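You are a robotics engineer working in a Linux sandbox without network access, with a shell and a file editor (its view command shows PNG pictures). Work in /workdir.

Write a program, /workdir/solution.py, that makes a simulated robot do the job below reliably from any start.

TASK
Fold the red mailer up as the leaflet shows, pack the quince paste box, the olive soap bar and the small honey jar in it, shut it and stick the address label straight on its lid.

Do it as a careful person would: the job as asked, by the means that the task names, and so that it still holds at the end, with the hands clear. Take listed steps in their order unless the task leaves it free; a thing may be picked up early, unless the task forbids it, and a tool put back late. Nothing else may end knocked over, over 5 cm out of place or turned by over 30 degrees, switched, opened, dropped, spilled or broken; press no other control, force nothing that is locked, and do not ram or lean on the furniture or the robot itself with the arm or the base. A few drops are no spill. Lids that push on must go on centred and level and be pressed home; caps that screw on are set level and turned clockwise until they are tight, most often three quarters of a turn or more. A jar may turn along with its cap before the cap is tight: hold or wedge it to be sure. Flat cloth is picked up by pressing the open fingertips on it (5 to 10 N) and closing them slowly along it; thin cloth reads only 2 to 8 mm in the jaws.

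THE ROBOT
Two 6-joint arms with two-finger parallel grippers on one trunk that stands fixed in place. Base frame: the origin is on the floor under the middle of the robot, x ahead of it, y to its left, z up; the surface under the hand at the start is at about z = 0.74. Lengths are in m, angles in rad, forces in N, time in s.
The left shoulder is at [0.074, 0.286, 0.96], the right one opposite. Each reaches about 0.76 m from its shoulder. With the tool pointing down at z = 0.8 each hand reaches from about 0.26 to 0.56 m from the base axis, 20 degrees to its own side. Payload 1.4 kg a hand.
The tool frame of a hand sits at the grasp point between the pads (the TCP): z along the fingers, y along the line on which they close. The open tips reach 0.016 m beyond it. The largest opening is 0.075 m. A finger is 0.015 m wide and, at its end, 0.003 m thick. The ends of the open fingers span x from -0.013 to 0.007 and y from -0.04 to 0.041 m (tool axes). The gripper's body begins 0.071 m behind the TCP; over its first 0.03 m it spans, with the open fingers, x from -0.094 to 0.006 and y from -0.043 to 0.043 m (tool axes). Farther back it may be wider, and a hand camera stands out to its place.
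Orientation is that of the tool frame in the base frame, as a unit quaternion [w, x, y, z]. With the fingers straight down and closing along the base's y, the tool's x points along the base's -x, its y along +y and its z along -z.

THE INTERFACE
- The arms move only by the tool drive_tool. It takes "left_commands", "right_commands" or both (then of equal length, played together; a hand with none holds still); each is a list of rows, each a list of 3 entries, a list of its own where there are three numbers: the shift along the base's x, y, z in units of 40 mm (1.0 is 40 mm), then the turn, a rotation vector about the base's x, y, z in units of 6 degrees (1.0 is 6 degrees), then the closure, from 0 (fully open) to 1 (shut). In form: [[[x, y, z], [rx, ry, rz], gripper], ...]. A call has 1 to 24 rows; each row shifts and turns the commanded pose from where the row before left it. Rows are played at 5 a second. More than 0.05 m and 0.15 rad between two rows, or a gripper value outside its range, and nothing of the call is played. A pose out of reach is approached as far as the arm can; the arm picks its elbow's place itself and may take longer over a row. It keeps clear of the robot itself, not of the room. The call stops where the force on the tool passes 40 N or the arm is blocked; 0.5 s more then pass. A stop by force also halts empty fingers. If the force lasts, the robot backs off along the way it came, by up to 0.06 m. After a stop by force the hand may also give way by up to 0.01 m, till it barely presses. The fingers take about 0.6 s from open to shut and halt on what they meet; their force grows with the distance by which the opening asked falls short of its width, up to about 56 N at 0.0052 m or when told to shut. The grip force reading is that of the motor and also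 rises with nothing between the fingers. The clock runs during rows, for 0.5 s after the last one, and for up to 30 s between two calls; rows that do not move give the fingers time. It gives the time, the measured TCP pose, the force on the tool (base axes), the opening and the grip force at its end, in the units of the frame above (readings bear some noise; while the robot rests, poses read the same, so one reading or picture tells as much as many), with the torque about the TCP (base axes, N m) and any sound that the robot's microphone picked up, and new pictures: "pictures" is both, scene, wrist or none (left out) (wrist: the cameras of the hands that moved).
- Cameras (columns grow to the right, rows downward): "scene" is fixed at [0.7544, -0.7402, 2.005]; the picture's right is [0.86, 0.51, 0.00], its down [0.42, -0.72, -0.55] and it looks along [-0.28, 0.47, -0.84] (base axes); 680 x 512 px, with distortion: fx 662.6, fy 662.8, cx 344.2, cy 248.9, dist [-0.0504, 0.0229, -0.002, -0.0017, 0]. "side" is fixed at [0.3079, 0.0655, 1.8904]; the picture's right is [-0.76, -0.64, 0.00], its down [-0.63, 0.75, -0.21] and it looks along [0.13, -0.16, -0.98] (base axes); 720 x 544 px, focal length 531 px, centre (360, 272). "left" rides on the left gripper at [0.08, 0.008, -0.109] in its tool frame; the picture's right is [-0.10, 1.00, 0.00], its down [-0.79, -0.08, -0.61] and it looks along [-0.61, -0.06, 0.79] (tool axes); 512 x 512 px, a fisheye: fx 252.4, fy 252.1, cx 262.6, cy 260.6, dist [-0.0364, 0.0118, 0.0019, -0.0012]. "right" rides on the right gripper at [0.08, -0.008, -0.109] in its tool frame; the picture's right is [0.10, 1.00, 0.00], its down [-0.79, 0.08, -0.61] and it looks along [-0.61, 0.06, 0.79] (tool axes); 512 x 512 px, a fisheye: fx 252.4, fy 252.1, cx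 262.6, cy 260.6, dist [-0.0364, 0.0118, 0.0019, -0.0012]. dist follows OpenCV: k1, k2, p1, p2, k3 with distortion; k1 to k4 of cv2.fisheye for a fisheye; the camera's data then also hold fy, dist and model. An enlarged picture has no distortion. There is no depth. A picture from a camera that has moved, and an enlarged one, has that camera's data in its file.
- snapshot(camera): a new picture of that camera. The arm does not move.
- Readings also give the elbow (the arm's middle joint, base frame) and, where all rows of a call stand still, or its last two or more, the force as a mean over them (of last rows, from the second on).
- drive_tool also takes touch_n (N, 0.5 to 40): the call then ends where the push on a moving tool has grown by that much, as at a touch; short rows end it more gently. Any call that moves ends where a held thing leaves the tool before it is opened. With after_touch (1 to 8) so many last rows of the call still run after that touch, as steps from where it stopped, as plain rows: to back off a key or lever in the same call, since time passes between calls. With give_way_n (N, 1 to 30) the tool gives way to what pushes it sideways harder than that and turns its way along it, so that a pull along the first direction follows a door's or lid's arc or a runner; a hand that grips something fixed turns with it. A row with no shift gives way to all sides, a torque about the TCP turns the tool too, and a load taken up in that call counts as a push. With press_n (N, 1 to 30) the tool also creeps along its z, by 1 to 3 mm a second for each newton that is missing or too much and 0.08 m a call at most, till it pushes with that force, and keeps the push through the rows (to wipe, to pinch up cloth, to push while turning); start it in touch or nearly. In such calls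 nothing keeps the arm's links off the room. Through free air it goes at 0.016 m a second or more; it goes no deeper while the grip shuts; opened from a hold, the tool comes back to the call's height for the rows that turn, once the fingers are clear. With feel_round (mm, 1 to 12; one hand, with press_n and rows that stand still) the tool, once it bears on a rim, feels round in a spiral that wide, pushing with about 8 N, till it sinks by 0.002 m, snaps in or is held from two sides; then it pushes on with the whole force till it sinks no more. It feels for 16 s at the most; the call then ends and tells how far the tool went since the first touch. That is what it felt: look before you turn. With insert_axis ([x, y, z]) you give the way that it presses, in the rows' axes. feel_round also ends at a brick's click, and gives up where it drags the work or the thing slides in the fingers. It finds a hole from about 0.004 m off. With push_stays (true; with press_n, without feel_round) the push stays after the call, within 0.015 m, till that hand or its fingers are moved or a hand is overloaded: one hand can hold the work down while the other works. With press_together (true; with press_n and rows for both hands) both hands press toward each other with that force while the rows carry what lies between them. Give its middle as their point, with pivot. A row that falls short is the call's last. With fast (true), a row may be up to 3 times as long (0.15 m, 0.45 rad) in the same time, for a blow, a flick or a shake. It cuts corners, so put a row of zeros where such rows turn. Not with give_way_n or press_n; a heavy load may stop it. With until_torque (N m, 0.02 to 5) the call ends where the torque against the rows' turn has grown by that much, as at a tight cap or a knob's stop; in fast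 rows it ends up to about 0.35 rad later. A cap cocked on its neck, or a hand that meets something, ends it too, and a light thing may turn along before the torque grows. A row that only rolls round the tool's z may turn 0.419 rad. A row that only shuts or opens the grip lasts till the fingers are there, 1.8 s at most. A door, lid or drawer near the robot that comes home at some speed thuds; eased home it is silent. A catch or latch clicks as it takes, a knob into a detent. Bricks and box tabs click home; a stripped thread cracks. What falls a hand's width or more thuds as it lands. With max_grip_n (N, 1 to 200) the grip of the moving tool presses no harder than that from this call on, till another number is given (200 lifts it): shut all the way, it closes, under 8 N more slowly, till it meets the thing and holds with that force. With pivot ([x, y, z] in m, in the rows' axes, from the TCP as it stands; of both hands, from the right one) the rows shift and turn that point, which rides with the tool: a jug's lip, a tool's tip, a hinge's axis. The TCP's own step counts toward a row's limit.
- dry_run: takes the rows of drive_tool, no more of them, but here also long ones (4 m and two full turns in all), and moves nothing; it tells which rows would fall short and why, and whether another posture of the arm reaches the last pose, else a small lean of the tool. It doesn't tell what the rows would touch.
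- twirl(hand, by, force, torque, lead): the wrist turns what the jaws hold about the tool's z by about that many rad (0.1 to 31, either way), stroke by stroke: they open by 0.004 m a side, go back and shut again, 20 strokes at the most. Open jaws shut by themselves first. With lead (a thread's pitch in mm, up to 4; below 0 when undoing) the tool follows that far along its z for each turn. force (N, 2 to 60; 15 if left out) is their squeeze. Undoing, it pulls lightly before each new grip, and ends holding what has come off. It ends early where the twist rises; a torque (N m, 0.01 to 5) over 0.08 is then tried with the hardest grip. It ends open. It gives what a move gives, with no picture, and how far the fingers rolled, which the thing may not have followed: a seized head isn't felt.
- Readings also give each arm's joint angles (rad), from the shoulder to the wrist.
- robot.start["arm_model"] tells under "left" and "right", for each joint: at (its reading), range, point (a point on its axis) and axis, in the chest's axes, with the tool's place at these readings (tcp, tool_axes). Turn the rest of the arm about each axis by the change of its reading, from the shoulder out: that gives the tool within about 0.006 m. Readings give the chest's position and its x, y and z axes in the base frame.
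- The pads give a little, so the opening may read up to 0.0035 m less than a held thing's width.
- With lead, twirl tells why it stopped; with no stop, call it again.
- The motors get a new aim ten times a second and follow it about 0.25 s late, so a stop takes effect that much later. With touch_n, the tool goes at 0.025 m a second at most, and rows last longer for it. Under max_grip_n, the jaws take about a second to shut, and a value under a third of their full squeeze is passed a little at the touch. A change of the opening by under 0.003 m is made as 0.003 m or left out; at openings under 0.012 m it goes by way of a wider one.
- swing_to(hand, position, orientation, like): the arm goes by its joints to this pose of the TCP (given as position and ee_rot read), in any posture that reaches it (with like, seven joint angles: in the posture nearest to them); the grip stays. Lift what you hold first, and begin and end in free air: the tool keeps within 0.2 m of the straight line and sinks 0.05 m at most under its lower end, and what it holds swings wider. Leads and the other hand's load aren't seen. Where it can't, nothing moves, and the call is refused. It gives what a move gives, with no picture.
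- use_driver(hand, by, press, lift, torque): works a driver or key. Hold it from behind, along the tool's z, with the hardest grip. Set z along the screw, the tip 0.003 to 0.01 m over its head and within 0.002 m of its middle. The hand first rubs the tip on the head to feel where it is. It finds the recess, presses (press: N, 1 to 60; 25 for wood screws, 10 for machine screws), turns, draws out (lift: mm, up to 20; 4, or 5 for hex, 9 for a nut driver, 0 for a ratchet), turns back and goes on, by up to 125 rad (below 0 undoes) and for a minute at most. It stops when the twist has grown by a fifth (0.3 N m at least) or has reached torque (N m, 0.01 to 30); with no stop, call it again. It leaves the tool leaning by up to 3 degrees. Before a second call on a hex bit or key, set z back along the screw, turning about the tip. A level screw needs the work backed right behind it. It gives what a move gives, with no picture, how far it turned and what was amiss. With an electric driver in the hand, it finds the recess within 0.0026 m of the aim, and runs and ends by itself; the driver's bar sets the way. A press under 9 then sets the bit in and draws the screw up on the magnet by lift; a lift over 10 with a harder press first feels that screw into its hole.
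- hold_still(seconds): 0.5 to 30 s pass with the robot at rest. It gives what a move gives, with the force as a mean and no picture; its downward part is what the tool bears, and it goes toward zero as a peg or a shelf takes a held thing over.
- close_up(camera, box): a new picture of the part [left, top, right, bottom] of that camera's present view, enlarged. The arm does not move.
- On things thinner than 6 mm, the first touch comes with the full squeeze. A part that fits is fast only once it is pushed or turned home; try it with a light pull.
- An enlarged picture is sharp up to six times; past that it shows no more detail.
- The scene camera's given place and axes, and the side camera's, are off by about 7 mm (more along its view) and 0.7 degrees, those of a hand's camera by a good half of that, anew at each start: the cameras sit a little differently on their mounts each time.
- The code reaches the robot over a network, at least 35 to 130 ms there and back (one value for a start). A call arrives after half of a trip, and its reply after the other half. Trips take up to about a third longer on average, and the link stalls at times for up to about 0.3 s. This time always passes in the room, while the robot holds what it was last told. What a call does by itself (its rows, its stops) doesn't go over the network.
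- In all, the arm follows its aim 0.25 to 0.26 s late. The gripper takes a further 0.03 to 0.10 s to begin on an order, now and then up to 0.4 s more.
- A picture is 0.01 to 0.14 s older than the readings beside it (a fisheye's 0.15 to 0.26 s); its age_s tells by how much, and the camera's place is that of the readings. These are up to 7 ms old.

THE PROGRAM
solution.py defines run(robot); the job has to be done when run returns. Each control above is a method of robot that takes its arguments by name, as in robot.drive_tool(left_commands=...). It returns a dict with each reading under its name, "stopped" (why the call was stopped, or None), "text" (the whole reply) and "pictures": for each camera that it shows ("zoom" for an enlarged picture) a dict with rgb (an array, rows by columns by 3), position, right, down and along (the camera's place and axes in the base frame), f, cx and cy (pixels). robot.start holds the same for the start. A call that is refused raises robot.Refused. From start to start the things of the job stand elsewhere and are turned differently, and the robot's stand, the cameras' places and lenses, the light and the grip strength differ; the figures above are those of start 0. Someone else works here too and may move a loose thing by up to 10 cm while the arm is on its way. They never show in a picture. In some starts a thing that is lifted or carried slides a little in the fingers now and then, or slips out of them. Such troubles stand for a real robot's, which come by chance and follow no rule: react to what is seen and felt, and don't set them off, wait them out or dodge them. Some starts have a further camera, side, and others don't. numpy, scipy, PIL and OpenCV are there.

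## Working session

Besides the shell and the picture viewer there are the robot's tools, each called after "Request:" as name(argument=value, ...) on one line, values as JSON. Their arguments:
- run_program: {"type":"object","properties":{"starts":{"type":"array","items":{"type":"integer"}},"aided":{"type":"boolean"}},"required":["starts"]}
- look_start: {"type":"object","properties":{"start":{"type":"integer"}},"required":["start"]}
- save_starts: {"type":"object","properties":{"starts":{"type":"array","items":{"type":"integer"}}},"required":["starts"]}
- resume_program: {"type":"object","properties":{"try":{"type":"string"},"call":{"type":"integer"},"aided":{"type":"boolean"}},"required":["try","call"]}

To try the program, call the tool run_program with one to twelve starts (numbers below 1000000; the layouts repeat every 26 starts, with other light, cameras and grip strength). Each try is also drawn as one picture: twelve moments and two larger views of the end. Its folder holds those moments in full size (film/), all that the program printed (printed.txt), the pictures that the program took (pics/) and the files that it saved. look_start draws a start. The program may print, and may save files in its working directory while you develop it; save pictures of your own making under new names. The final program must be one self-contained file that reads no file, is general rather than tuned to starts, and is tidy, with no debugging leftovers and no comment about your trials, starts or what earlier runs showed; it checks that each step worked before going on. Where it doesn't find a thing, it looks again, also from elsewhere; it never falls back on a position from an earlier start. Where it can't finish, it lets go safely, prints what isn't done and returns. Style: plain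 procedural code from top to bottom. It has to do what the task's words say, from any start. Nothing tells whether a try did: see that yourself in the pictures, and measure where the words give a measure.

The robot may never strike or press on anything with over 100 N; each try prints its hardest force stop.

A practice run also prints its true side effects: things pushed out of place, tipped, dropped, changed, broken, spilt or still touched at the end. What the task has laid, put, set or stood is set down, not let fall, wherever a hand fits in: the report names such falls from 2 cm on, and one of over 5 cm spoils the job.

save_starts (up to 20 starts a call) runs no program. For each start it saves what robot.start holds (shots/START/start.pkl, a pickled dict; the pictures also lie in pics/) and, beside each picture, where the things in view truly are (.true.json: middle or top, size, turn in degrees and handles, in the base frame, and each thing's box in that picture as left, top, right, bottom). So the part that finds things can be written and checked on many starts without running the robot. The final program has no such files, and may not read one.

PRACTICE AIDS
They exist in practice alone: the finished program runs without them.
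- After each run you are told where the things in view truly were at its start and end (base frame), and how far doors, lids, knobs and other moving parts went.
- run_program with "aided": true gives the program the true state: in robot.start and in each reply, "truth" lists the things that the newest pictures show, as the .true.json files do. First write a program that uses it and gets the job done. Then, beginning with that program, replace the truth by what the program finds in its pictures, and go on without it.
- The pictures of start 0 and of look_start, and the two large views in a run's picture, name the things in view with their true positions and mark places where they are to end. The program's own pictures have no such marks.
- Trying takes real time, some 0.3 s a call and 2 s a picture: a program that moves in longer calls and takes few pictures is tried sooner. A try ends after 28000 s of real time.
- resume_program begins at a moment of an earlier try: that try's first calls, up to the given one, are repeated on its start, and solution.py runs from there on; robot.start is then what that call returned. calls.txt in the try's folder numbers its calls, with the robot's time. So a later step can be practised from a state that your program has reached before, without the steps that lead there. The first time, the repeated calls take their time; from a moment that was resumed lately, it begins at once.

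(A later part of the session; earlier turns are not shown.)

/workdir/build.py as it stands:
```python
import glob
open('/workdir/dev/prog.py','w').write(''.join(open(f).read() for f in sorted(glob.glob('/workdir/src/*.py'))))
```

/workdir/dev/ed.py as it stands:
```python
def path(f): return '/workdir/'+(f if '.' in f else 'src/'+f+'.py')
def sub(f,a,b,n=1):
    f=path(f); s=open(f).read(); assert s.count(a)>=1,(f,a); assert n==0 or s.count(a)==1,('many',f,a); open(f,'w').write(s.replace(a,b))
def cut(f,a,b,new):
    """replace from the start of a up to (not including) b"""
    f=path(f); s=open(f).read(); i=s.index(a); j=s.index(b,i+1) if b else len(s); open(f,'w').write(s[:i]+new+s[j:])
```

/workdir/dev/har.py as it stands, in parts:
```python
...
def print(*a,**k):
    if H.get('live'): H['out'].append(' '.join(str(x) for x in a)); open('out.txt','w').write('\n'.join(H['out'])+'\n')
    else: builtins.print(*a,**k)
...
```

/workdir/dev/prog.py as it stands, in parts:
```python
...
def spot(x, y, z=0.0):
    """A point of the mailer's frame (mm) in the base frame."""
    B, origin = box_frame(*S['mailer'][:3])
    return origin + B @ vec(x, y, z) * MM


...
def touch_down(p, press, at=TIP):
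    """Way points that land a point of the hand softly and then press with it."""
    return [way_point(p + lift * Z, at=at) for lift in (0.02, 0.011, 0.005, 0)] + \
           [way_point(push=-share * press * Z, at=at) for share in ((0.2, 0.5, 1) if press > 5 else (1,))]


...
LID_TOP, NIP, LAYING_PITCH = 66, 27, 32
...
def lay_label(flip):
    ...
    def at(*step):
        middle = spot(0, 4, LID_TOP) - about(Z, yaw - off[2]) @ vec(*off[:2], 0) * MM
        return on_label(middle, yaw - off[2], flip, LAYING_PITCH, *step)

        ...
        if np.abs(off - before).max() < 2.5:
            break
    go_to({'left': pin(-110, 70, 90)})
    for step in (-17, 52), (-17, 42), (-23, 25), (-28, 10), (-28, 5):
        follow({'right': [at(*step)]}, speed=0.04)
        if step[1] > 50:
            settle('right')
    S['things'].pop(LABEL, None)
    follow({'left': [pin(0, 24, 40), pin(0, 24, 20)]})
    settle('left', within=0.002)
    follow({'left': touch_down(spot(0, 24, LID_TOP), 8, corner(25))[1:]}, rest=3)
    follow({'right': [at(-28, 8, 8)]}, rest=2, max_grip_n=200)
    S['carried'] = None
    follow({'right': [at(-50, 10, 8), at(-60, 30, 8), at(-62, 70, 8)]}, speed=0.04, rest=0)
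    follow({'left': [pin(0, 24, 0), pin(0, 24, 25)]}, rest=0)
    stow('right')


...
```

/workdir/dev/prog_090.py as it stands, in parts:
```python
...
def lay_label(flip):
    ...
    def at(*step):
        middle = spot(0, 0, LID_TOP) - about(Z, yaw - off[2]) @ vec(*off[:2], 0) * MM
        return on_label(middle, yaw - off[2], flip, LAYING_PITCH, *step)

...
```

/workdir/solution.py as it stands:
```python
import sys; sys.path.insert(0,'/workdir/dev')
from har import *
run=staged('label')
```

```bash
cd /workdir && sed -n 1,420p src/a_core.py
```

```text
"""Folds the red mailer, packs the three goods in it, shuts it and sticks the address label on its lid.

The arms are first calibrated on the flat blank. Each step is then checked by fitting a model of the mailer's panels
to the hand cameras' pictures, and is repeated if it has not worked. S holds what is known of the arms and the work.
"""
import re
from itertools import product

import cv2
import numpy as np
from scipy.ndimage import map_coordinates
from scipy.optimize import least_squares
from scipy.spatial.transform import Rotation

HANDS = ('left', 'right')
OTHER = dict(left='right', right='left')
OUT = dict(left=-1, right=1)
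TABLE = 0.74
MM = 1e-3
X, Y, Z = np.eye(3)
S = {}


class Trouble(Exception):
    """The job cannot go on."""


class Balked(Exception):
    """A step did not go as planned and has to be begun again."""


# ---------------------------------------------------------------- geometry

def vec(*parts):
    return np.array(parts, float)


def unit(v):
    return np.asarray(v, float) / np.linalg.norm(v)


def cross(a, b):
    return np.stack([a[..., 1] * b[..., 2] - a[..., 2] * b[..., 1],
                     a[..., 2] * b[..., 0] - a[..., 0] * b[..., 2],
                     a[..., 0] * b[..., 1] - a[..., 1] * b[..., 0]], -1)


def turn(v):
    """Rotation matrix of a rotation vector."""
    return cv2.Rodrigues(np.asarray(v, float))[0]


def turn_of(R):
    return Rotation.from_matrix(R).as_rotvec()


def about(axis, degrees):
    return turn(np.asarray(axis, float) * np.radians(degrees))


def nearest_rotation(M):
    u, _, vt = np.linalg.svd(M)
    return u @ vt


def wrap(degrees, period=360.0):
    return (degrees + period / 2) % period - period / 2


def heading(degrees):
    return vec(np.cos(np.radians(degrees)), np.sin(np.radians(degrees)))


def bearing(v):
    return np.degrees(np.arctan2(v[1], v[0]))


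def tool_axes(along, closing):
    """Tool orientation with the fingers along one direction, closing along another."""
    z = unit(along)
    y = unit(closing - z * (z @ closing))
    return np.column_stack([cross(y, z), y, z])


def down(yaw=0.0, lean=0.0, roll=0.0):
    """Fingers down, the back of the hand toward yaw; lean swings the tips that way, roll to its left."""
    return about(Z, yaw) @ about(X, roll) @ about(Y, -lean) @ np.diag([-1.0, 1.0, -1.0])


# ---------------------------------------------------------------- arm model

JOINTS = [0, 1, 3, 4, 5, 6]
LEAST_ELBOW = np.radians(22)
STIFFNESS = vec(80, 80, 80, 10, 10, 10)
BACKLASH = vec(2.1, 1.4, 0.8, 1.6, 2.1, 4.1) * 1e-3
SAG = vec(0, 3.5, 0, 9.0, 9.0, 0) * 1e-3
# A joint trails its order by its friction and is off it by a bias; both grow with the torque of the hand's weight.
FRICTION = np.array([(5.5, 2, 9, 15.5, 12.5, 14.5), (0, 5.8, 3, 0, 12, 0)]) * 1e-3
BIAS = np.array([(1, 5.5, -4.3, 1.5, 0.5, 0), (0, -2.2, 0, 0, -9, 0)]) * 1e-3
# An arm's errors are its joints' offsets, its foot's turn and shift, and its camera's shift and turn.
USUAL_ERRORS = np.r_[np.zeros(6), 0, -0.02, 0, 0, 0, -0.003, np.zeros(6)]
ERROR_SPREAD = np.repeat([0.008, 0.04, 0.009, 0.006, 0.004, 0.005], 3)


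def new_arm(start, hand):
    model, chest = start['arm_model'][hand], np.array(start['chest position'])
    axes = np.array(model['axis'])[JOINTS]
    low, high = np.array(model['range'])[JOINTS].T
    low[2] = max(low[2], LEAST_ELBOW)
    arm = dict(hand=hand, at=np.array(model['at'])[JOINTS], low=low, high=high,
               points=np.array(model['point'])[JOINTS] + chest,
               axes=axes / np.linalg.norm(axes, axis=1)[:, None],
               tcp=np.array(model['tcp']) + chest, R=nearest_rotation(np.array(model['tool_axes']).T),
               errors=USUAL_ERRORS, way=np.zeros(6), trim=np.zeros(6), grip=0.0, push=np.zeros(3), twist=np.zeros(3))
    arm['aim'] = np.array(start[hand + '_joint angles'])[JOINTS]
    arm['sent'] = arm['aim'].copy()
    arm['goal'] = true_chain(arm, arm['aim'])[:2]
    return arm


def chain(arm, q):
    """Tool pose, joint points and joint axes of the ideal arm."""
    R, t = np.eye(3), np.zeros(3)
    points, axes = np.empty((6, 3)), np.empty((6, 3))
    for i in range(6):
        points[i], axes[i] = R @ arm['points'][i] + t, R @ arm['axes'][i]
        R = R @ turn(arm['axes'][i] * (q[i] - arm['at'][i]))
        t = points[i] - R @ arm['points'][i]
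    return R @ arm['tcp'] + t, R @ arm['R'], points, axes


def weight_torques(p, R, points, axes):
    return (axes * cross(p + R @ vec(-0.044, 0, -0.1) - points, -9.0 * Z)).sum(1)


def true_chain(arm, q, way=None, errors=None):
    """The same for the real arm, with its joint offsets, backlash, sag and mounting error."""
    errors = arm['errors'] if errors is None else errors
    way = arm['way'] if way is None else way
    p, R, points, axes = chain(arm, q + errors[:6] - BACKLASH * way + SAG * weight_torques(*chain(arm, q)))
    B, foot = turn(errors[6:9]), arm['points'][0]
    shift = foot + errors[9:12] - B @ foot
    return B @ p + shift, B @ R, points @ B.T + shift, axes @ B.T


def solve_joints(arm, p, R, seed=None):
    """Joint readings at which the real tool has this pose, and by how far it is missed."""
    q = (arm['aim'] if seed is None else seed).copy()
    for _ in range(30):
        at, axes_now, points, axes = true_chain(arm, q)
        miss = np.r_[p - at, 0.1 * turn_of(R @ axes_now.T)]
        if np.linalg.norm(miss) < 1e-4:
            break
        J = np.vstack([cross(axes, at - points).T, 0.1 * axes.T])
        free = np.ones(6, bool)
        for _ in range(2):
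            step = free * (J.T @ np.linalg.solve((J * free) @ J.T + 2e-5 * np.eye(6), miss))
            free &= ~(((q <= arm['low'] + 0.0301) & (step < 0)) | ((q >= arm['high'] - 0.0301) & (step > 0)))
        moved = np.clip(q + step * min(1.0, 0.4 / (np.abs(step).max() + 1e-9)), arm['low'] + 0.03, arm['high'] - 0.03)
        if np.abs(moved - q).max() < 1e-4:
            break
        q = moved
    return q, np.linalg.norm(miss)


def joints(hand):
    return np.array(S['reading'][hand + '_joint angles'])[JOINTS]


def pose(hand):
    """Where the tool really is."""
    return true_chain(S[hand], joints(hand))[:2]


def aimed(hand):
    """Where the tool was last told to be."""
    return S[hand]['goal']


def width(hand):
    return S['reading'][hand + '_gripper_width']


# ---------------------------------------------------------------- moving

TIP = vec(-0.002, 0, 0.014)
EYE = vec(0.08, 0, -0.109)
TRUNK = 0.211, 0.934


def order(arm, goal, push, twist):
    """Motor order that brings the tool to a pose against the joints' friction and adds a push and twist there."""
    q = solve_joints(arm, *goal)[0]
    way = np.clip(arm['way'] + (q - arm['aim']) / 0.004, -1, 1)
    arm['trim'] = arm['trim'] * np.exp(-np.abs(q - arm['aim']) / 0.1 - np.abs(way - arm['way']))
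    q = q + BACKLASH * (way - arm['way'])
    arm.update(aim=q, way=way, goal=goal, push=push, twist=twist)
    p, R, points, axes = true_chain(arm, q)
    load = weight_torques(p, R, points, axes)
    lag = way * (FRICTION[0] + FRICTION[1] * np.abs(load)) + BIAS[0] + BIAS[1] * load
    wanted = q + lag + arm['trim'] + (cross(axes, p - points) @ push + axes @ twist) / STIFFNESS
    return np.clip(wanted, arm['low'] + 0.002, arm['high'] - 0.002)


def take_note(reply):
    S['reading'] = reply
    S['clicks'] += sum(line.count('click') for line in reply['text'].split('\n') if line.startswith('heard'))


def send(orders, grips, carrying=False, **options):
    """Plays joint orders of one or both arms as rows of drive_tool."""
    aims, rows = {hand: [] for hand in orders}, {hand: [] for hand in orders}
    for i in range(len(next(iter(orders.values())))):
        parts = 1
        for hand in orders:
            p0, R0 = chain(S[hand], S[hand]['sent'])[:2]
            p1, R1 = chain(S[hand], orders[hand][i])[:2]
            size = max(np.linalg.norm(p1 - p0) / 0.046, np.linalg.norm(turn_of(R1 @ R0.T)) / 0.14,
                       np.abs(orders[hand][i] - S[hand]['sent'])[:3].max() / 0.18)
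            parts = max(parts, int(np.ceil(size)))
        for hand in orders:
            p0, R0 = chain(S[hand], S[hand]['sent'])[:2]
            for q in np.linspace(S[hand]['sent'], orders[hand][i], parts + 1)[1:]:
                p1, R1 = chain(S[hand], q)[:2]
                aims[hand].append(q)
                rows[hand].append([((p1 - p0) / 0.04).tolist(), (np.degrees(turn_of(R1 @ R0.T)) / 6).tolist(),
                                   float(np.clip(grips[hand][i], 0, 1))])
                p0, R0 = p1, R1
            S[hand]['sent'], S[hand]['grip'] = orders[hand][i], grips[hand][i]
    count = len(next(iter(rows.values())))
    for i in range(0, count, 24):
        extra = {key: value for key, value in options.items() if key != 'pictures' or i + 24 >= count}
        take_note(S['robot'].drive_tool(**{hand + '_commands': rows[hand][i:i + 24] for hand in rows}, **extra))
        stop = S['reading']['stopped'] or ''
        short = [hand for hand in orders if hand + ' hand out of reach' in S['reading']['text']]
        if 'left the tool' in stop and not carrying:
            row = re.search(r'row (\d+)', stop)
            done = min(i + (int(row[1]) if row else 24), count - 1)
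            orders = {hand: aims[hand][done:] if hand in aims else [S[hand]['sent']] * (count - done) for hand in HANDS}
            grips = {hand: [r[2] for r in rows[hand][done:]] if hand in rows else [S[hand]['grip']] * (count - done)
                     for hand in HANDS}
            for hand in HANDS:
                take_up_pose(hand)
            return send(orders, grips, **options)
        if stop or short:
            for hand in HANDS if stop else short:
                take_up_pose(hand)
                S[hand].update(aim=joints(hand), goal=pose(hand), way=np.zeros(6), trim=np.zeros(6), push=0 * Z, twist=0 * Z)
            raise Balked('the arm was held up')


def take_up_pose(hand):
    """After a stop or a row that fell short: makes the measured pose the commanded one, so that this is known again."""
    now, S[hand]['sent'] = S['reading'], joints(hand)
    try:
        take_note(S['robot'].swing_to(hand=hand, position=now[hand + '_position'], orientation=now[hand + '_ee_rot'],
                                      like=now[hand + '_joint angles']))
    except S['robot'].Refused:
        pass


def way_point(p=None, R=None, grip=None, push=None, at=TIP, twist=None):
    """Brings the point at (tool axes) to p and pushes with it; what is left out stays as it is."""
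    return dict(p=p, R=R, grip=grip, push=push, at=at, twist=twist)


def off_the_body(p, R, at):
    """The attitude R, tilted about the point p as far as it takes to keep the hand's camera off the robot's trunk."""
    for _ in range(2):
        camera = R @ (EYE - at)
        if p[2] + camera[2] < TRUNK[1] and camera[2] > 0.04:
            R = turn(Y * max(0, TRUNK[0] - p[0] - camera[0]) / camera[2]) @ R
    return R


def follow(paths, speed=0.12, rest=1, late=False, **options):
    """Moves one or both tools in step through their way points, in straight lines."""
    orders, grips = {hand: [] for hand in paths}, {hand: [] for hand in paths}
    for i in range(max(len(path) for path in paths.values())):
        legs, count = {}, 1
        for hand, path in paths.items():
            if i >= len(path):
                continue
            arm, at = S[hand], path[i]['at']
            p, R = arm['goal']
            a = dict(p=p + R @ at, R=R, grip=(grips[hand] or [arm['grip']])[-1], push=arm['push'], twist=arm['twist'])
            b = {**a, **{key: value for key, value in path[i].items() if value is not None}}
            if path[i]['push'] is not None and path[i]['twist'] is None:
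                b['twist'] = cross(b['R'] @ at, b['push'])
            legs[hand] = a, b, turn_of(b['R'] @ R.T)
            size = max(np.linalg.norm(b['p'] - a['p']), 0.25 * np.linalg.norm(legs[hand][2]))
            count = max(count, int(np.ceil(max(size / (0.2 * speed), np.linalg.norm(b['push'] - a['push']) / 6) - 0.01)))
        for t in np.arange(1, count + 1) / count:
            for hand in paths:
                if hand not in legs:
                    orders[hand].append((orders[hand] or [S[hand]['sent']])[-1])
                    grips[hand].append((grips[hand] or [S[hand]['grip']])[-1])
                    continue
                a, b, spin = legs[hand]
                now = {key: a[key] + t * (b[key] - a[key]) for key in ('p', 'grip', 'push', 'twist')}
                R = off_the_body(now['p'], turn(t * spin) @ a['R'], b['at'])
                orders[hand].append(order(S[hand], (now['p'] - R @ b['at'], R), now['push'], now['twist']))
                grips[hand].append(now['grip'])
    for hand in paths:
        orders[hand] += orders[hand][-1:] * rest
        grips[hand] += grips[hand][-1:] * rest
        if late:
            grips[hand] = [S[hand]['grip']] + grips[hand][:-2] + grips[hand][-1:]
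    return send(orders, grips, **options)


def move(hand, p=None, R=None, grip=None, push=None, at=TIP, **options):
    return follow({hand: [way_point(p, R, grip, push, at)]}, **options)


def settle(*hands, within=0.001, tries=3):
    """Takes out what friction has left of the error, in free air."""
    for _ in range(tries):
        orders = {}
        for hand in hands:
            arm = S[hand]
            if np.linalg.norm(pose(hand)[0] - aimed(hand)[0]) < within:
                continue
            error = arm['aim'] - joints(hand)
            back = (np.abs(error) > 0.0025) & (error * arm['way'] < 0)
            arm['trim'] = np.where(back, 0.0, arm['trim'] + error * (error * arm['way'] >= 0))
            arm['way'] = np.where(back, np.sign(error), arm['way'])
            arm['trim'] -= back * 0.002 * arm['way']
            arm['aim'] = solve_joints(arm, *arm['goal'])[0]
            orders[hand] = [order(arm, arm['goal'], arm['push'], arm['twist'])] * 2
        if not orders:
            return
        send(orders, {hand: [S[hand]['grip']] * 2 for hand in orders})


def come_to_rest(hand):
    """Waits till the arm has stopped swinging."""
    for _ in range(8):
        before = joints(hand)
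        take_note(S['robot'].hold_still(seconds=0.5))
        if np.abs(joints(hand) - before).max() < 0.0035:
            return


def tip(hand, at=TIP):
    p, R = pose(hand)
    return p + R @ at


def closure(opening):
    return 1 - opening / 75.0


def corner(lean):
    """The lowest point of the fingertips when the hand leans by so much."""
    return vec(np.interp(lean, [-4, 4], [-0.009, 0.006]), 0, 0.014)


def azimuth(hand, p):
    return bearing(p - S[hand]['points'][0])


def distance(hand, p):
    return np.linalg.norm((p - S[hand]['points'][0])[:2])


def reach(hand, p, R, at=TIP, slack=0.001):
    """Joint readings for this pose, or None."""
    seed = vec(np.radians(azimuth(hand, p)) * S[hand]['axes'][0][2], 0.5, 1.4, 1.2, 1.57, 0)
    q, miss = solve_joints(S[hand], p - R @ at, R, seed)
    return q if miss < slack else None


def margin(hand, p, R, at=TIP):
    """Degrees that the tightest joint has left in this pose; below 0 where the arm cannot or may not go there."""
    q = reach(hand, p, R, at)
    camera = p + R @ (EYE - at)
    if q is None or (camera[0] < TRUNK[0] and camera[2] < TRUNK[1]):
        return -1.0
    return np.degrees(np.minimum(q - S[hand]['low'], S[hand]['high'] - q).min())


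def balls(hand, q):
    """Hand and forearm as spheres: centres and radii."""
    p, R, points, _ = true_chain(S[hand], q)
    on_tool = np.array([(-44, 0, -90), (-25, 0, -40), (-2, 0, 6), (80, 0, -115), (-64, 65, -45), (-64, -65, -45)]) * MM
    centres = np.vstack([p + on_tool @ R.T, points[3:], np.linspace(points[3], points[2], 6)[1:]])
    return centres, vec(30, 18, 5, 28, 10, 10, 62, 47, 50, 30, 30, 30, 30, 45) * MM


def clearance(hand, q, other=None):
    """Gap between the two arms."""
    a, radii_a = balls(hand, q)
    b, radii_b = balls(OTHER[hand], S[OTHER[hand]]['aim'] if other is None else other)
    return (np.linalg.norm(a[:, None] - b, axis=2) - radii_a[:, None] - radii_b).min()


def route(hand, point):
    """Way points to a way point, with the wrist turning the way that its joints allow."""
    arm, at = S[hand], point['at']
    q = reach(hand, point['p'], point['R'], at, 0.02)
    if q is None:
        raise Balked('a pose is out of reach')
    p, R = aimed(hand)
    p = p + R @ at
    count = int(np.abs(q - arm['aim']).max() / 0.4) + 1
    return [way_point(p + t * (point['p'] - p), true_chain(arm, arm['aim'] + t * (q - arm['aim']))[1] if t < 1 else point['R'],
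                      point['grip'], 0 * Z, at) for t in np.arange(1, count + 1) / count]


def go_to(points, rest=0, **options):
    """Moves one or both hands through free air."""
    follow({hand: route(hand, point) for hand, point in points.items()}, speed=0.22, rest=rest, **options)


def travel(hand, p, R, grip=None, at=TIP, **options):
    go_to({hand: way_point(p, R, grip, at=at)}, **options)


def stow(*hands):
```

```bash
cd /workdir && sed -n 420,600p src/a_core.py && cat src/b_vision.py
```

```text
def stow(*hands):
    go_to({hand: way_point(vec(0.33, -0.3 * OUT[hand], 0.92), down(0)) for hand in hands})


# ---------------------------------------------------------------- the mailer's shape
# The mailer's frame has x to its right and y toward its lid. Its state is x, y, yaw and the angle of every crease.

def both_sides(half):
    return half + [(-x, y) for x, y in half[::-1]]


def panel_table():
    """For each panel its parent, a point of its crease, the way out from there and its outline (mm, lying flat)."""
    table = {'base': ('base', (0, 0), (0, 1), both_sides([(98.3, -61.5), (98.3, 61.5)])),
             'front': ('base', (0, -61.5), (0, -1), both_sides([(95.3, -124.4), (95.3, -61.5)])),
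             'back': ('base', (0, 61.5), (0, 1), both_sides([(95.3, 61.5), (95.3, 124.6)])),
             'lid': ('back', (0, 124.6), (0, 1), both_sides([(87.3, 124.6), (87.3, 244.3)])),
             'tuck': ('lid', (0, 244.3), (0, 1), both_sides([(82, 244.3), (82, 280), (76.1, 294.1), (62, 300)]))}
    ear = [(95.3, 66), (147.5, 66), (151.5, 70), (151.5, 106.5), (127.6, 119.7), (95.3, 122)]
    wing = [(87.3, 127), (96, 128.8), (116, 142.7), (130, 160.3), (140.3, 177.5), (140.3, 218.2), (87.3, 237)]
    parts = {'front ear': ('front', 95.3, [(x, -y) for x, y in ear]), 'back ear': ('back', 95.3, ear),
             'wing': ('lid', 87.3, wing),
             'outer': ('base', 98.3, [(98.3, -62.4), (161.3, -62.4), (161.3, 62.4), (98.3, 62.4)]),
             'top': ('outer', 161.3, [(161.3, -58.4), (168, -58.4), (168, 58.4), (161.3, 58.4)]),
             'inner': ('top', 168, [(168, -58.4), (228.3, -55), (228.3, 55), (168, 58.4)])}
    for side, sign in OUT.items():
        for name, (parent, crease, outline) in parts.items():
            table[f'{side} {name}'] = (f'{side} {parent}' if parent in parts else parent, (sign * crease, 0), (sign, 0),
                                       [(sign * x, y) for x, y in outline])
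    return table


def along_outline(outline, step, inset=0.0):
    """Points along a convex outline, and the outward normal at each."""
    points, normals = [], []
    for a, b in zip(outline, np.roll(outline, -1, 0)):
        length = np.linalg.norm(b - a)
        normal = cross(unit(b - a), Z)
        for s in np.arange(inset, length - inset, step):
            points.append(a + s * (b - a) / length)
            normals.append(normal * np.sign(normal @ (a - outline.mean(0))))
    return np.array(points).reshape(-1, 3), np.array(normals).reshape(-1, 3)


def within(panel, points):
    """How far flat points lie inside a panel."""
    corners, normals = SIDES[panel]
    return ((corners * normals).sum(1) - points @ normals.T).min(-1)


def edge_table():
    """Points on the panels' edges: their panel, place, outward normal, and whether the card is cut there."""
    parts = [along_outline(outline, 0.006, 0.004) for outline in OUTLINE]
    owner = np.concatenate([[i] * len(part[0]) for i, part in enumerate(parts)])
    points, normals = (np.vstack(column) for column in zip(*parts))
    cut = np.all([within(i, points + 0.0007 * normals) < 0 for i in range(len(NAMES))], 0)
    x, y = np.abs(points[:, 0]) / MM, points[:, 1] / MM
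    plain = ~((x > 225) & (np.abs(np.abs(y) - 32.5) < 13)) & ~((x < 13) & (y < -120))
    return owner[plain], points[plain], normals[plain], cut[plain]


PANELS = panel_table()
NAMES = list(PANELS)
SLOT = {name: 2 + i for i, name in enumerate(NAMES) if i}
CHAINS = [[SLOT[a], SLOT[b]] for a, b in (('back', 'lid'), ('lid', 'tuck'), ('left outer', 'left inner'), ('right outer', 'right inner'))]
PARENT = [NAMES.index(panel[0]) for panel in PANELS.values()]
CREASE = [vec(*panel[1], 1.5) * MM for panel in PANELS.values()]
CREASE_AXIS = [cross(vec(*panel[2], 0), Z) for panel in PANELS.values()]
OUTLINE = [np.array([(x, y, 1.5) for x, y in panel[3]]) * MM for panel in PANELS.values()]
SIDES = [along_outline(outline, 1.0) for outline in OUTLINE]
RIM = [along_outline(outline, 0.03)[0] for outline in OUTLINE]
EDGES = edge_table()


def panel_frames(state):
    R, t = [about(Z, state[2])], [vec(state[0], state[1], TABLE)]
    for i in range(1, len(NAMES)):
        fold = about(CREASE_AXIS[i], state[2 + i])
        t.append(t[PARENT[i]] + R[PARENT[i]] @ (CREASE[i] - fold @ CREASE[i]))
        R.append(R[PARENT[i]] @ fold)
    return np.array(R), np.array(t)


def mailer_outlines(state):
    return [rim @ R.T + t for rim, R, t in zip(RIM, *panel_frames(state))]


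# ---------------------------------------------------------------- pictures

CARD_COLOUR = vec(157, 61, 54)


def project(view, points):
    """Pixels at which a view shows points of the base frame."""
    x, y, z = np.moveaxis((points - view['p']) @ view['R'], -1, 0)
    k = view['dist']
    if view['fisheye']:
        r = np.hypot(x, y) + 1e-12
        t = np.minimum(np.arctan2(r, z), 1.5)
        scale = t * (1 + t ** 2 * (k[0] + t ** 2 * (k[1] + t ** 2 * (k[2] + t ** 2 * k[3])))) / r
        a, b = x * scale, y * scale
    else:
        a, b = x / np.maximum(z, 0.05), y / np.maximum(z, 0.05)
        r2 = np.minimum(a * a + b * b, 1.5)
        scale = 1 + r2 * (k[0] + r2 * (k[1] + r2 * k[4]))
        a, b = (a * scale + 2 * k[2] * a * b + k[3] * (r2 + 2 * a * a),
                b * scale + k[2] * (r2 + 2 * b * b) + 2 * k[3] * a * b)
    return np.stack([view['f'] * a + view['cx'], view['fy'] * b + view['cy']], -1)


def sample(image, pixels, outside=0.0):
    return map_coordinates(image, [pixels[..., 1], pixels[..., 0]], order=1, cval=outside)


def redness(rgb):
    return (rgb[..., 0] - 2 * rgb[..., 1] + rgb[..., 2]) / (rgb.sum(-1) + 30)


def white_balance(picture):
    """The gains that give the card its usual colour, in a picture of the whole blank."""
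    rgb = cv2.blur(picture['rgb'].astype('f4'), (5, 5))
    red = redness(rgb)
    gains = CARD_COLOUR / np.median(rgb[red >= 0.85 * np.percentile(red, 98)] + 1, 0)
    return gains / gains.mean()


def new_view(picture, gains):
    """A picture with its camera, and what in it is red card and what may hide the card."""
    rgb = cv2.GaussianBlur((picture['rgb'] * gains).astype('f4'), (0, 0), 0.6)
    light, red = rgb.mean(-1), redness(rgb)
    grey = np.ptp(rgb, axis=-1) < 0.33 * rgb.max(-1) + 3
    card = np.where(grey, -0.15, np.clip((red - 0.21) / 0.08, -1, 1)).astype('f4')
    return dict(rgb=rgb, red=red, hand=(grey & (light < 100)).astype('f4'), card=card,
                p=np.array(picture['position']), R=nearest_rotation(np.array([picture[k] for k in ('right', 'down', 'along')]).T),
                f=picture['f'], fy=picture.get('fy', picture['f']), cx=picture['cx'], cy=picture['cy'],
                dist=picture.get('dist', np.zeros(5)), fisheye=picture.get('model') == 'fisheye')


def camera_pose(view, errors):
    """Where a hand camera really was, given the errors of its arm and of its mount."""
    p, R = true_chain(S[view['arm']], view['q'], view['way'], errors)[:2]
    return p + R @ (view['mount'][0] + errors[12:15]), R @ turn(errors[15:18]) @ view['mount'][1]


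def photograph(camera):
    if camera in HANDS:
        come_to_rest(camera)
    picture, gains = S['robot'].snapshot(camera=camera)['pictures'][camera], S['gains'].setdefault(camera, [])
    if not S['rounds'] or not gains:
        gains.append(white_balance(picture))
    view = new_view(picture, np.median(gains, 0))
    if camera in HANDS:
        p, R = chain(S[camera], joints(camera))[:2]
        view.update(arm=camera, q=joints(camera), way=S[camera]['way'].copy(), mount=(R.T @ (view['p'] - p), R.T @ view['R']))
        view['p'], view['R'] = camera_pose(view, S[camera]['errors'])
    return view


def cover(view, outlines, layer):
    """Sum of a layer of the picture over what the outlines cover."""
    pixels = np.round(project(view, np.vstack(outlines)) * 16).astype(np.int32)
    mask = np.zeros(layer.shape, np.uint8)
    for polygon in np.split(pixels, np.cumsum([len(outline) for outline in outlines])[:-1]):
        cv2.fillPoly(mask, [polygon], 1, shift=4)
    return cv2.mean(layer, mask)[0] * cv2.countNonZero(mask)


def climb(score, start, steps, rounds=4):
    """Pattern search for the best score; the steps halve each round."""
    best, value = np.array(start, float), score(np.array(start, float))
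    for size in 0.5 ** np.arange(rounds):
        for _ in range(12):
            before = value
            for step in np.diag(steps)[np.nonzero(steps)] * size:
                for trial in best + step, best - step:
                    new = score(trial)
                    if new > value:
                        best, value = trial, new
                        break
            if value == before:
                break
    return best, value


def outline_score(views):
    return lambda state: sum(cover(view, mailer_outlines(state), view['card']) for view in views)


def strikes(eye, points, frames, skip):
    """The least share of the way from the eye to each point at which the line of sight meets a panel."""
    least = np.full(len(points), np.inf)
    for i, (R, t) in enumerate(zip(*frames)):
        start, ray = (eye - t) @ R, (points - eye) @ R
        for level in 0.0003, 0.0027:
            share = (level - start[2]) / (ray[:, 2] + 1e-12)
            met = (within(i, start + share[:, None] * ray) > 0) & (share > 0) & (skip != i)
            least = np.where(met, np.minimum(least, share), least)
    return least


def seen_edges(view, frames):
    """Points where this view has to show red card ending: their panel, place and the way out of the red."""
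    owner, points, normals, cut = EDGES
    R, t = frames[0][owner], frames[1][owner]
    points, normals = np.einsum('nij,nj->ni', R, points) + t, np.einsum('nij,nj->ni', R, normals)
    ray = points - view['p']
    pixel = np.linalg.norm(ray, axis=1, keepdims=True) / view['f']
    ray = ray / (pixel * view['f'])
    facing = -(ray * R[:, :, 2]).sum(1, keepdims=True)
    out = cross(cross(normals, R[:, :, 2]), ray)
    out *= np.sign((out * normals).sum(1, keepdims=True)) / np.linalg.norm(out, axis=1, keepdims=True)
    points = points + 0.0015 * np.where(cut[:, None], np.sign(facing) * R[:, :, 2], out)
    free = np.isinf(strikes(view['p'], points + 2 * pixel * out, frames, owner))
    rim = cut & (-(ray * normals).sum(1) * 0.003 > 1.1 * pixel[:, 0])
    rim &= strikes(view['p'], points + 0.7 * pixel * out, frames, owner) > 0.995
    keep = (free | rim) & (np.abs(facing[:, 0]) > 0.12)
    return owner[keep], points[keep], out[keep]


def find_edges(view, layer, points, out, span):
    """Looks across predicted edges for the drop of a layer: offsets in pixels, their gradients, and what was found."""
    at = project(view, points)
    slopes = np.stack([project(view, points + 1e-4 * axis) - at for axis in np.eye(3)], -1) / 1e-4
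    tangent = np.einsum('nij,nj->ni', slopes, cross(out, points - view['p']))
    normal = tangent[:, ::-1] * (1, -1) / np.linalg.norm(tangent, axis=1, keepdims=True)
    normal *= np.sign(np.einsum('ni,nij,nj->n', normal, slopes, out))[:, None]
    steps = np.arange(-span - 2.5, span + 2.6, 0.5)
    line = at[:, None] + steps[:, None] * normal[:, None]
    level, hidden = sample(layer, line), sample(view['hand'], line, 1.0)
    drop = (level[:, 2:-6] - level[:, 6:-2]) * (level[:, 2:-6] > 0.2)
    merit = np.minimum(drop, 0.25) * np.exp(-0.5 * (steps[4:-4] / span) ** 2) + 0.3 * drop
    i, k = np.arange(len(at)), 1 + merit[:, 1:-1].argmax(1)
    for _ in range(2):
        k = np.clip(k + (drop[i, k + 1] > drop[i, k]) - (drop[i, k - 1] > drop[i, k]).astype(int), 1, drop.shape[1] - 2)
    before, peak, after = drop[i, k - 1], drop[i, k], drop[i, k + 1]
    offset = steps[k + 4] + np.clip(0.25 * (before - after) / np.minimum(before - 2 * peak + after, -1e-6), -0.5, 0.5)
    shown = sample(view['hand'], at[:, None] + vec(-1.5, 2.5)[:, None] * normal[:, None], 1.0).max(1) < 0.5
    return offset, np.einsum('ni,nij->nj', normal, slopes), (peak > 0.05) & (hidden[i, k + 8] < 0.5), shown


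def fit_mailer(views, state, spread, spans=(8, 5, 3, 2, 2), slack=(0.001, 0.005)):
    """Fits the mailer's state, and the cameras' poses within their slack, to the edges of the red card."""
    spread = np.r_[spread, np.tile(np.repeat(slack, 3), len(views))]
    change, size = np.zeros(len(spread)), len(state)
    for span in spans:
        now = state + change[:size]
        frames = R, t = panel_frames(now)
        rows, offsets, found, shown, owners, moved = [], [], [], [], [], []
        for n, view in enumerate(views):
            own = slice(size + 6 * n, size + 6 * n + 6)
            view = {**view, 'p': view['p'] + change[own][:3], 'R': turn(change[own][3:]) @ view['R']}
            owner, points, out = seen_edges(view, frames)
            offset, slope, good, clear = find_edges(view, view['red'], points, out, span)
            J = np.zeros((len(points), len(spread)))
            J[:, :2], J[:, 2] = slope[:, :2], np.radians(cross(points - t[0], slope)[:, 2])
            J[:, own] = -np.hstack([slope, cross(points - view['p'], slope)])
            carrier = owner.copy()
            for i in range(len(NAMES) - 1, 0, -1):
                J[:, 2 + i] = (carrier == i) * np.radians(cross(points - R[i] @ CREASE[i] - t[i], slope) @ R[i] @ CREASE_AXIS[i])
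                carrier[carrier == i] = PARENT[i]
            for store, item in zip((rows, offsets, found, shown, owners, moved), (J, offset, good, clear, owner, view)):
                store.append(item)
        J, offset, found, shown, owner = (np.concatenate(part) for part in (rows, offsets, found, shown, owners))
        J, scale, step = J * spread, max(0.6, span / 4), np.zeros(len(spread))
        for _ in range(5):
            weight = 0.25 * found / (scale ** 2 + (offset - J @ step) ** 2)
            information = J.T @ (J * weight[:, None]) + np.eye(len(spread))
            step = np.linalg.solve(information, J.T @ (weight * offset) - change / (spread + 1e-12))
        change += step * spread
    fits = found & (np.abs(offset - J @ step) < 1.2)
    return dict(state=state + change[:size], views=moved, fitting=int(fits.sum()), share=fits.sum() / max(1, (fits | shown).sum()),
                doubt=np.linalg.inv(information) * np.outer(spread, spread),
                panels={name: (int(fits[owner == i].sum()), int((fits | shown)[owner == i].sum())) for i, name in enumerate(NAMES)})


def search_blank(views):
    """The flat blank's state from its outline, wherever on the table it lies."""
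    score, flat = outline_score(views), np.zeros(len(NAMES) - 1)
    places = [vec(x, y) for x in np.arange(0.26, 0.7, 0.07) for y in np.arange(-0.35, 0.4, 0.07)]
    blot = lambda c: [vec(*c, TABLE) + 0.13 * vec(*heading(a), 0) for a in range(0, 360, 30)]
    middle = max(places, key=lambda c: sum(cover(view, [np.array(blot(c))], view['card']) for view in views))
    steps = np.r_[0.03, 0.03, 8, flat]
    starts = [climb(score, np.r_[middle - 0.055 * heading(yaw + 90), yaw, flat], steps, 1) for yaw in range(0, 360, 20)]
    starts.sort(key=lambda start: -start[1])
    return max((climb(score, start[0], steps / 2) for start in starts[:3]), key=lambda result: result[1])[0]


# ---------------------------------------------------------------- finding the goods and the label
# A thing's place is x, y and the bearing of its long side. A tint is log(red / green) and log(green / blue), less the table's.

QUINCE, SOAP, JAR, LABEL = 'quince paste box', 'olive soap bar', 'small honey jar', 'address label'
THINGS = {QUINCE: dict(hand='left', size=(70, 45), levels=(0, 6, 12, 18), tint=(0.08, 0.26)),
          SOAP: dict(hand='left', size=(65, 42), levels=(0, 6, 12, 18), tint=(-0.35, 0.02)),
          JAR: dict(hand='right', size=(41, 41), levels=(32, 38), glass=(0, 8, 16, 24), tint=(-0.12, 0.26)),
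          LABEL: dict(hand='right', size=(85, 60), levels=(75,), tint=(-0.3, -0.35))}
TINTS = [(0, 0), (0.7, -0.25), (-0.3, -0.35)]


def oblong(length, breadth):
    corners = np.array([(1, 1, 0), (0, 1, 0), (-1, 1, 0), (-1, 0, 0), (-1, -1, 0), (0, -1, 0), (1, -1, 0), (1, 0, 0)])
    return corners * vec(length, breadth, 0) / 2


def circle(radius):
    return np.array([radius * vec(*heading(a), 0) for a in range(0, 360, 20)])


def footprint(name, place, grown=0.0):
    length, breadth = (np.array(THINGS[name]['size']) + 2 * grown) * MM
    outline = circle(length / 2) if name == JAR else oblong(length, breadth)
    return outline @ about(Z, place[2]).T + vec(place[0], place[1], TABLE)


def tints(view, near):
    """Each pixel's tint and brightness, relative to the table's about a point; None if the view shows too little of it."""
    logs = np.log(view['rgb'] + 6)
    tint, light = logs[..., :2] - logs[..., 1:], view['rgb'].mean(-1)
    warmth = np.minimum(view['rgb'][..., 0] - view['rgb'][..., 1], view['rgb'][..., 1] - view['rgb'][..., 2])
    ground = np.stack(np.meshgrid(np.arange(0.28, 0.68, 0.015), np.arange(-0.55, 0.55, 0.015), TABLE), -1).reshape(-1, 3)
    pixels = project(view, ground[np.argsort(np.linalg.norm(ground - near, axis=1))])
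    pixels = pixels[sample(view['card'], pixels) < -0.9][:400]
    if len(pixels) < 20:
        return None
    usual = lambda layer: np.median(sample(layer, pixels))
    return tint - (usual(tint[..., 0]), usual(tint[..., 1])), light / usual(light), warmth / usual(warmth)


def table_edge(view, side):
    """How far to the left (side -1) or right (side 1) the table is seen to go on."""
    layers, edge = tints(view, vec(0.46, -0.42 * side, TABLE)), 0.5
    while layers and edge < 0.7:
        pixels = project(view, np.array([(x, -side * (edge + 0.01), TABLE) for x in np.arange(0.32, 0.6, 0.01)]))
        if (sample(np.linalg.norm(layers[0], axis=-1), pixels, 1.0) < 0.07).mean() < 0.3:
            break
        edge += 0.01
    return edge


def likeness(view, name, near):
    """For each pixel how much it looks like this thing, from -1 to 1; print on it is filled in."""
    layers = tints(view, near)
    if layers is None:
        return -np.ones_like(view['red'])
    tint, light, warmth = layers
    own = THINGS[name]['tint']
    others = np.min([np.linalg.norm(tint - other, axis=-1) for other in TINTS if other != own], 0)
    layer = np.clip((others - np.linalg.norm(tint - own, axis=-1)) / 0.12, -1, 1)
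    if name == LABEL:
        layer = np.minimum(layer, np.clip((light - 1.1) / 0.4, -1, 1))
    if name == QUINCE:
        layer = np.maximum(layer, np.clip((warmth - 1.45) / 0.2, -1, 1))
    size = 2 * int(0.005 * view['f'] / np.linalg.norm(near - view['p'])) + 1
    return cv2.morphologyEx(layer.astype('f4'), cv2.MORPH_CLOSE, cv2.getStructuringElement(cv2.MORPH_ELLIPSE, (size, size)))


def seek(view, name, near, radius, floor=0.0):
    """The place of a thing within a radius of a point, or None if this view does not show it there."""
    levels = (np.array(THINGS[name]['levels']) + floor) * MM
    whole = np.r_[(np.array(THINGS[name].get('glass', ())) + floor) * MM, levels]
    near = vec(near[0], near[1], TABLE + levels[-1])
    layer = likeness(view, name, near)
    steps = np.arange(-radius - 0.06, radius + 0.06, 0.004)
    grid = near + np.stack(np.meshgrid(steps, steps, 0), -1)[:, :, 0]
    plan = sample(layer, project(view, grid), -1.0)
    size = THINGS[name]['size'][1] // 10 * 2 + 1
    contrast = cv2.blur(plan, (size, size)) - cv2.blur(plan, (3 * size, 3 * size))
    contrast[(np.linalg.norm(grid - near, axis=-1) > radius) | (grid[..., 0] > 0.76) | (grid[..., 0] < 0.17)] = -9
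    solid = lambda place, heights, grown=0.0: [footprint(name, place, grown) + height * Z for height in heights]
    like, unlike, ones = np.maximum(layer, 0), np.minimum(layer, 0), np.ones_like(layer)
    score = lambda place: cover(view, solid(place, whole), like) + cover(view, solid(place, levels), unlike)
    for _ in range(3):
        peak = grid[np.unravel_index(contrast.argmax(), contrast.shape)]
        starts = [vec(*peak[:2], yaw) for yaw in ((0,) if name == JAR else (0, 45, 90, 135))]
        place = max((climb(score, start, vec(0.006, 0.006, 12 * (name != JAR)), 5) for start in starts), key=lambda result: result[1])[0]
        (value, area), body, wide = (vec(cover(view, outlines, layer), cover(view, outlines, ones))
                                     for outlines in (solid(place, levels), solid(place, whole), solid(place, whole, 14)))
        if area > 80 and value > 0.4 * area and (wide - body)[0] < -0.25 * (wide - body)[1]:
            return vec(*place[:2], wrap(place[2], 180))
        contrast[np.linalg.norm(grid - peak, axis=-1) < 0.04] = -9
    return None
```

```bash
cd /workdir && python3 - <<'E'
import sys; sys.path.insert(0,'dev')
from ed import *
sub('g_label','middle = spot(0, 4, LID_TOP) -','middle = spot(0, 0, LID_TOP) -')
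sub('g_label','[pin(0, 24, 40), pin(0, 24, 20)]','[pin(0, 20, 40), pin(0, 20, 20)]')
sub('g_label','touch_down(spot(0, 24, LID_TOP), 8','touch_down(spot(0, 20, LID_TOP), 8')
sub('g_label','[pin(0, 24, 0), pin(0, 24, 25)]','[pin(0, 20, 0), pin(0, 20, 25)]')
E
python3 build.py && diff dev/prog.py dev/prog_113.py; cp dev/prog.py dev/prog_114.py; cp dev/prog.py solution.py; python3 -c "import solution; print('ok')"; grep -n "open(\|pickle\|truth\|import " solution.py; grep -n "print(" solution.py
```

```text
2055c2055
<         middle = spot(0, 0, LID_TOP) - about(Z, yaw - off[2]) @ vec(*off[:2], 0) * MM
---
>         middle = spot(0, 4, LID_TOP) - about(Z, yaw - off[2]) @ vec(*off[:2], 0) * MM
2074c2074
<     follow({'left': [pin(0, 20, 40), pin(0, 20, 20)]})
---
>     follow({'left': [pin(0, 24, 40), pin(0, 24, 20)]})
2076c2076
<     follow({'left': touch_down(spot(0, 20, LID_TOP), 8, corner(25))[1:]}, rest=3)
---
>     follow({'left': touch_down(spot(0, 24, LID_TOP), 8, corner(25))[1:]}, rest=3)
2080c2080
<     follow({'left': [pin(0, 20, 0), pin(0, 20, 25)]}, rest=0)
---
>     follow({'left': [pin(0, 24, 0), pin(0, 24, 25)]}, rest=0)
ok
6:import re
7:from itertools import product
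9:import cv2
10:import numpy as np
11:from scipy.ndimage import map_coordinates
12:from scipy.optimize import least_squares
13:from scipy.spatial.transform import Rotation
727:def footprint(name, place, grown=0.0):
787:    solid = lambda place, heights, grown=0.0: [footprint(name, place, grown) + height * Z for height in heights]
976:    return any(room_gap(stage, where, footprint(name, place, grown)) < 0.005 for stage, where in S['stages'].items())
1137:            if not in_the_way(name, place, 8) and gap_to_others(name, footprint(name, place)) > gap and \
2190:        print('The hands could not be taken away.')
2203:        print(f'Stopped, as {trouble}. Not done: {", ".join(to_do.values())}.')
2205:    print('The mailer is folded, packed, shut and labelled.')
```

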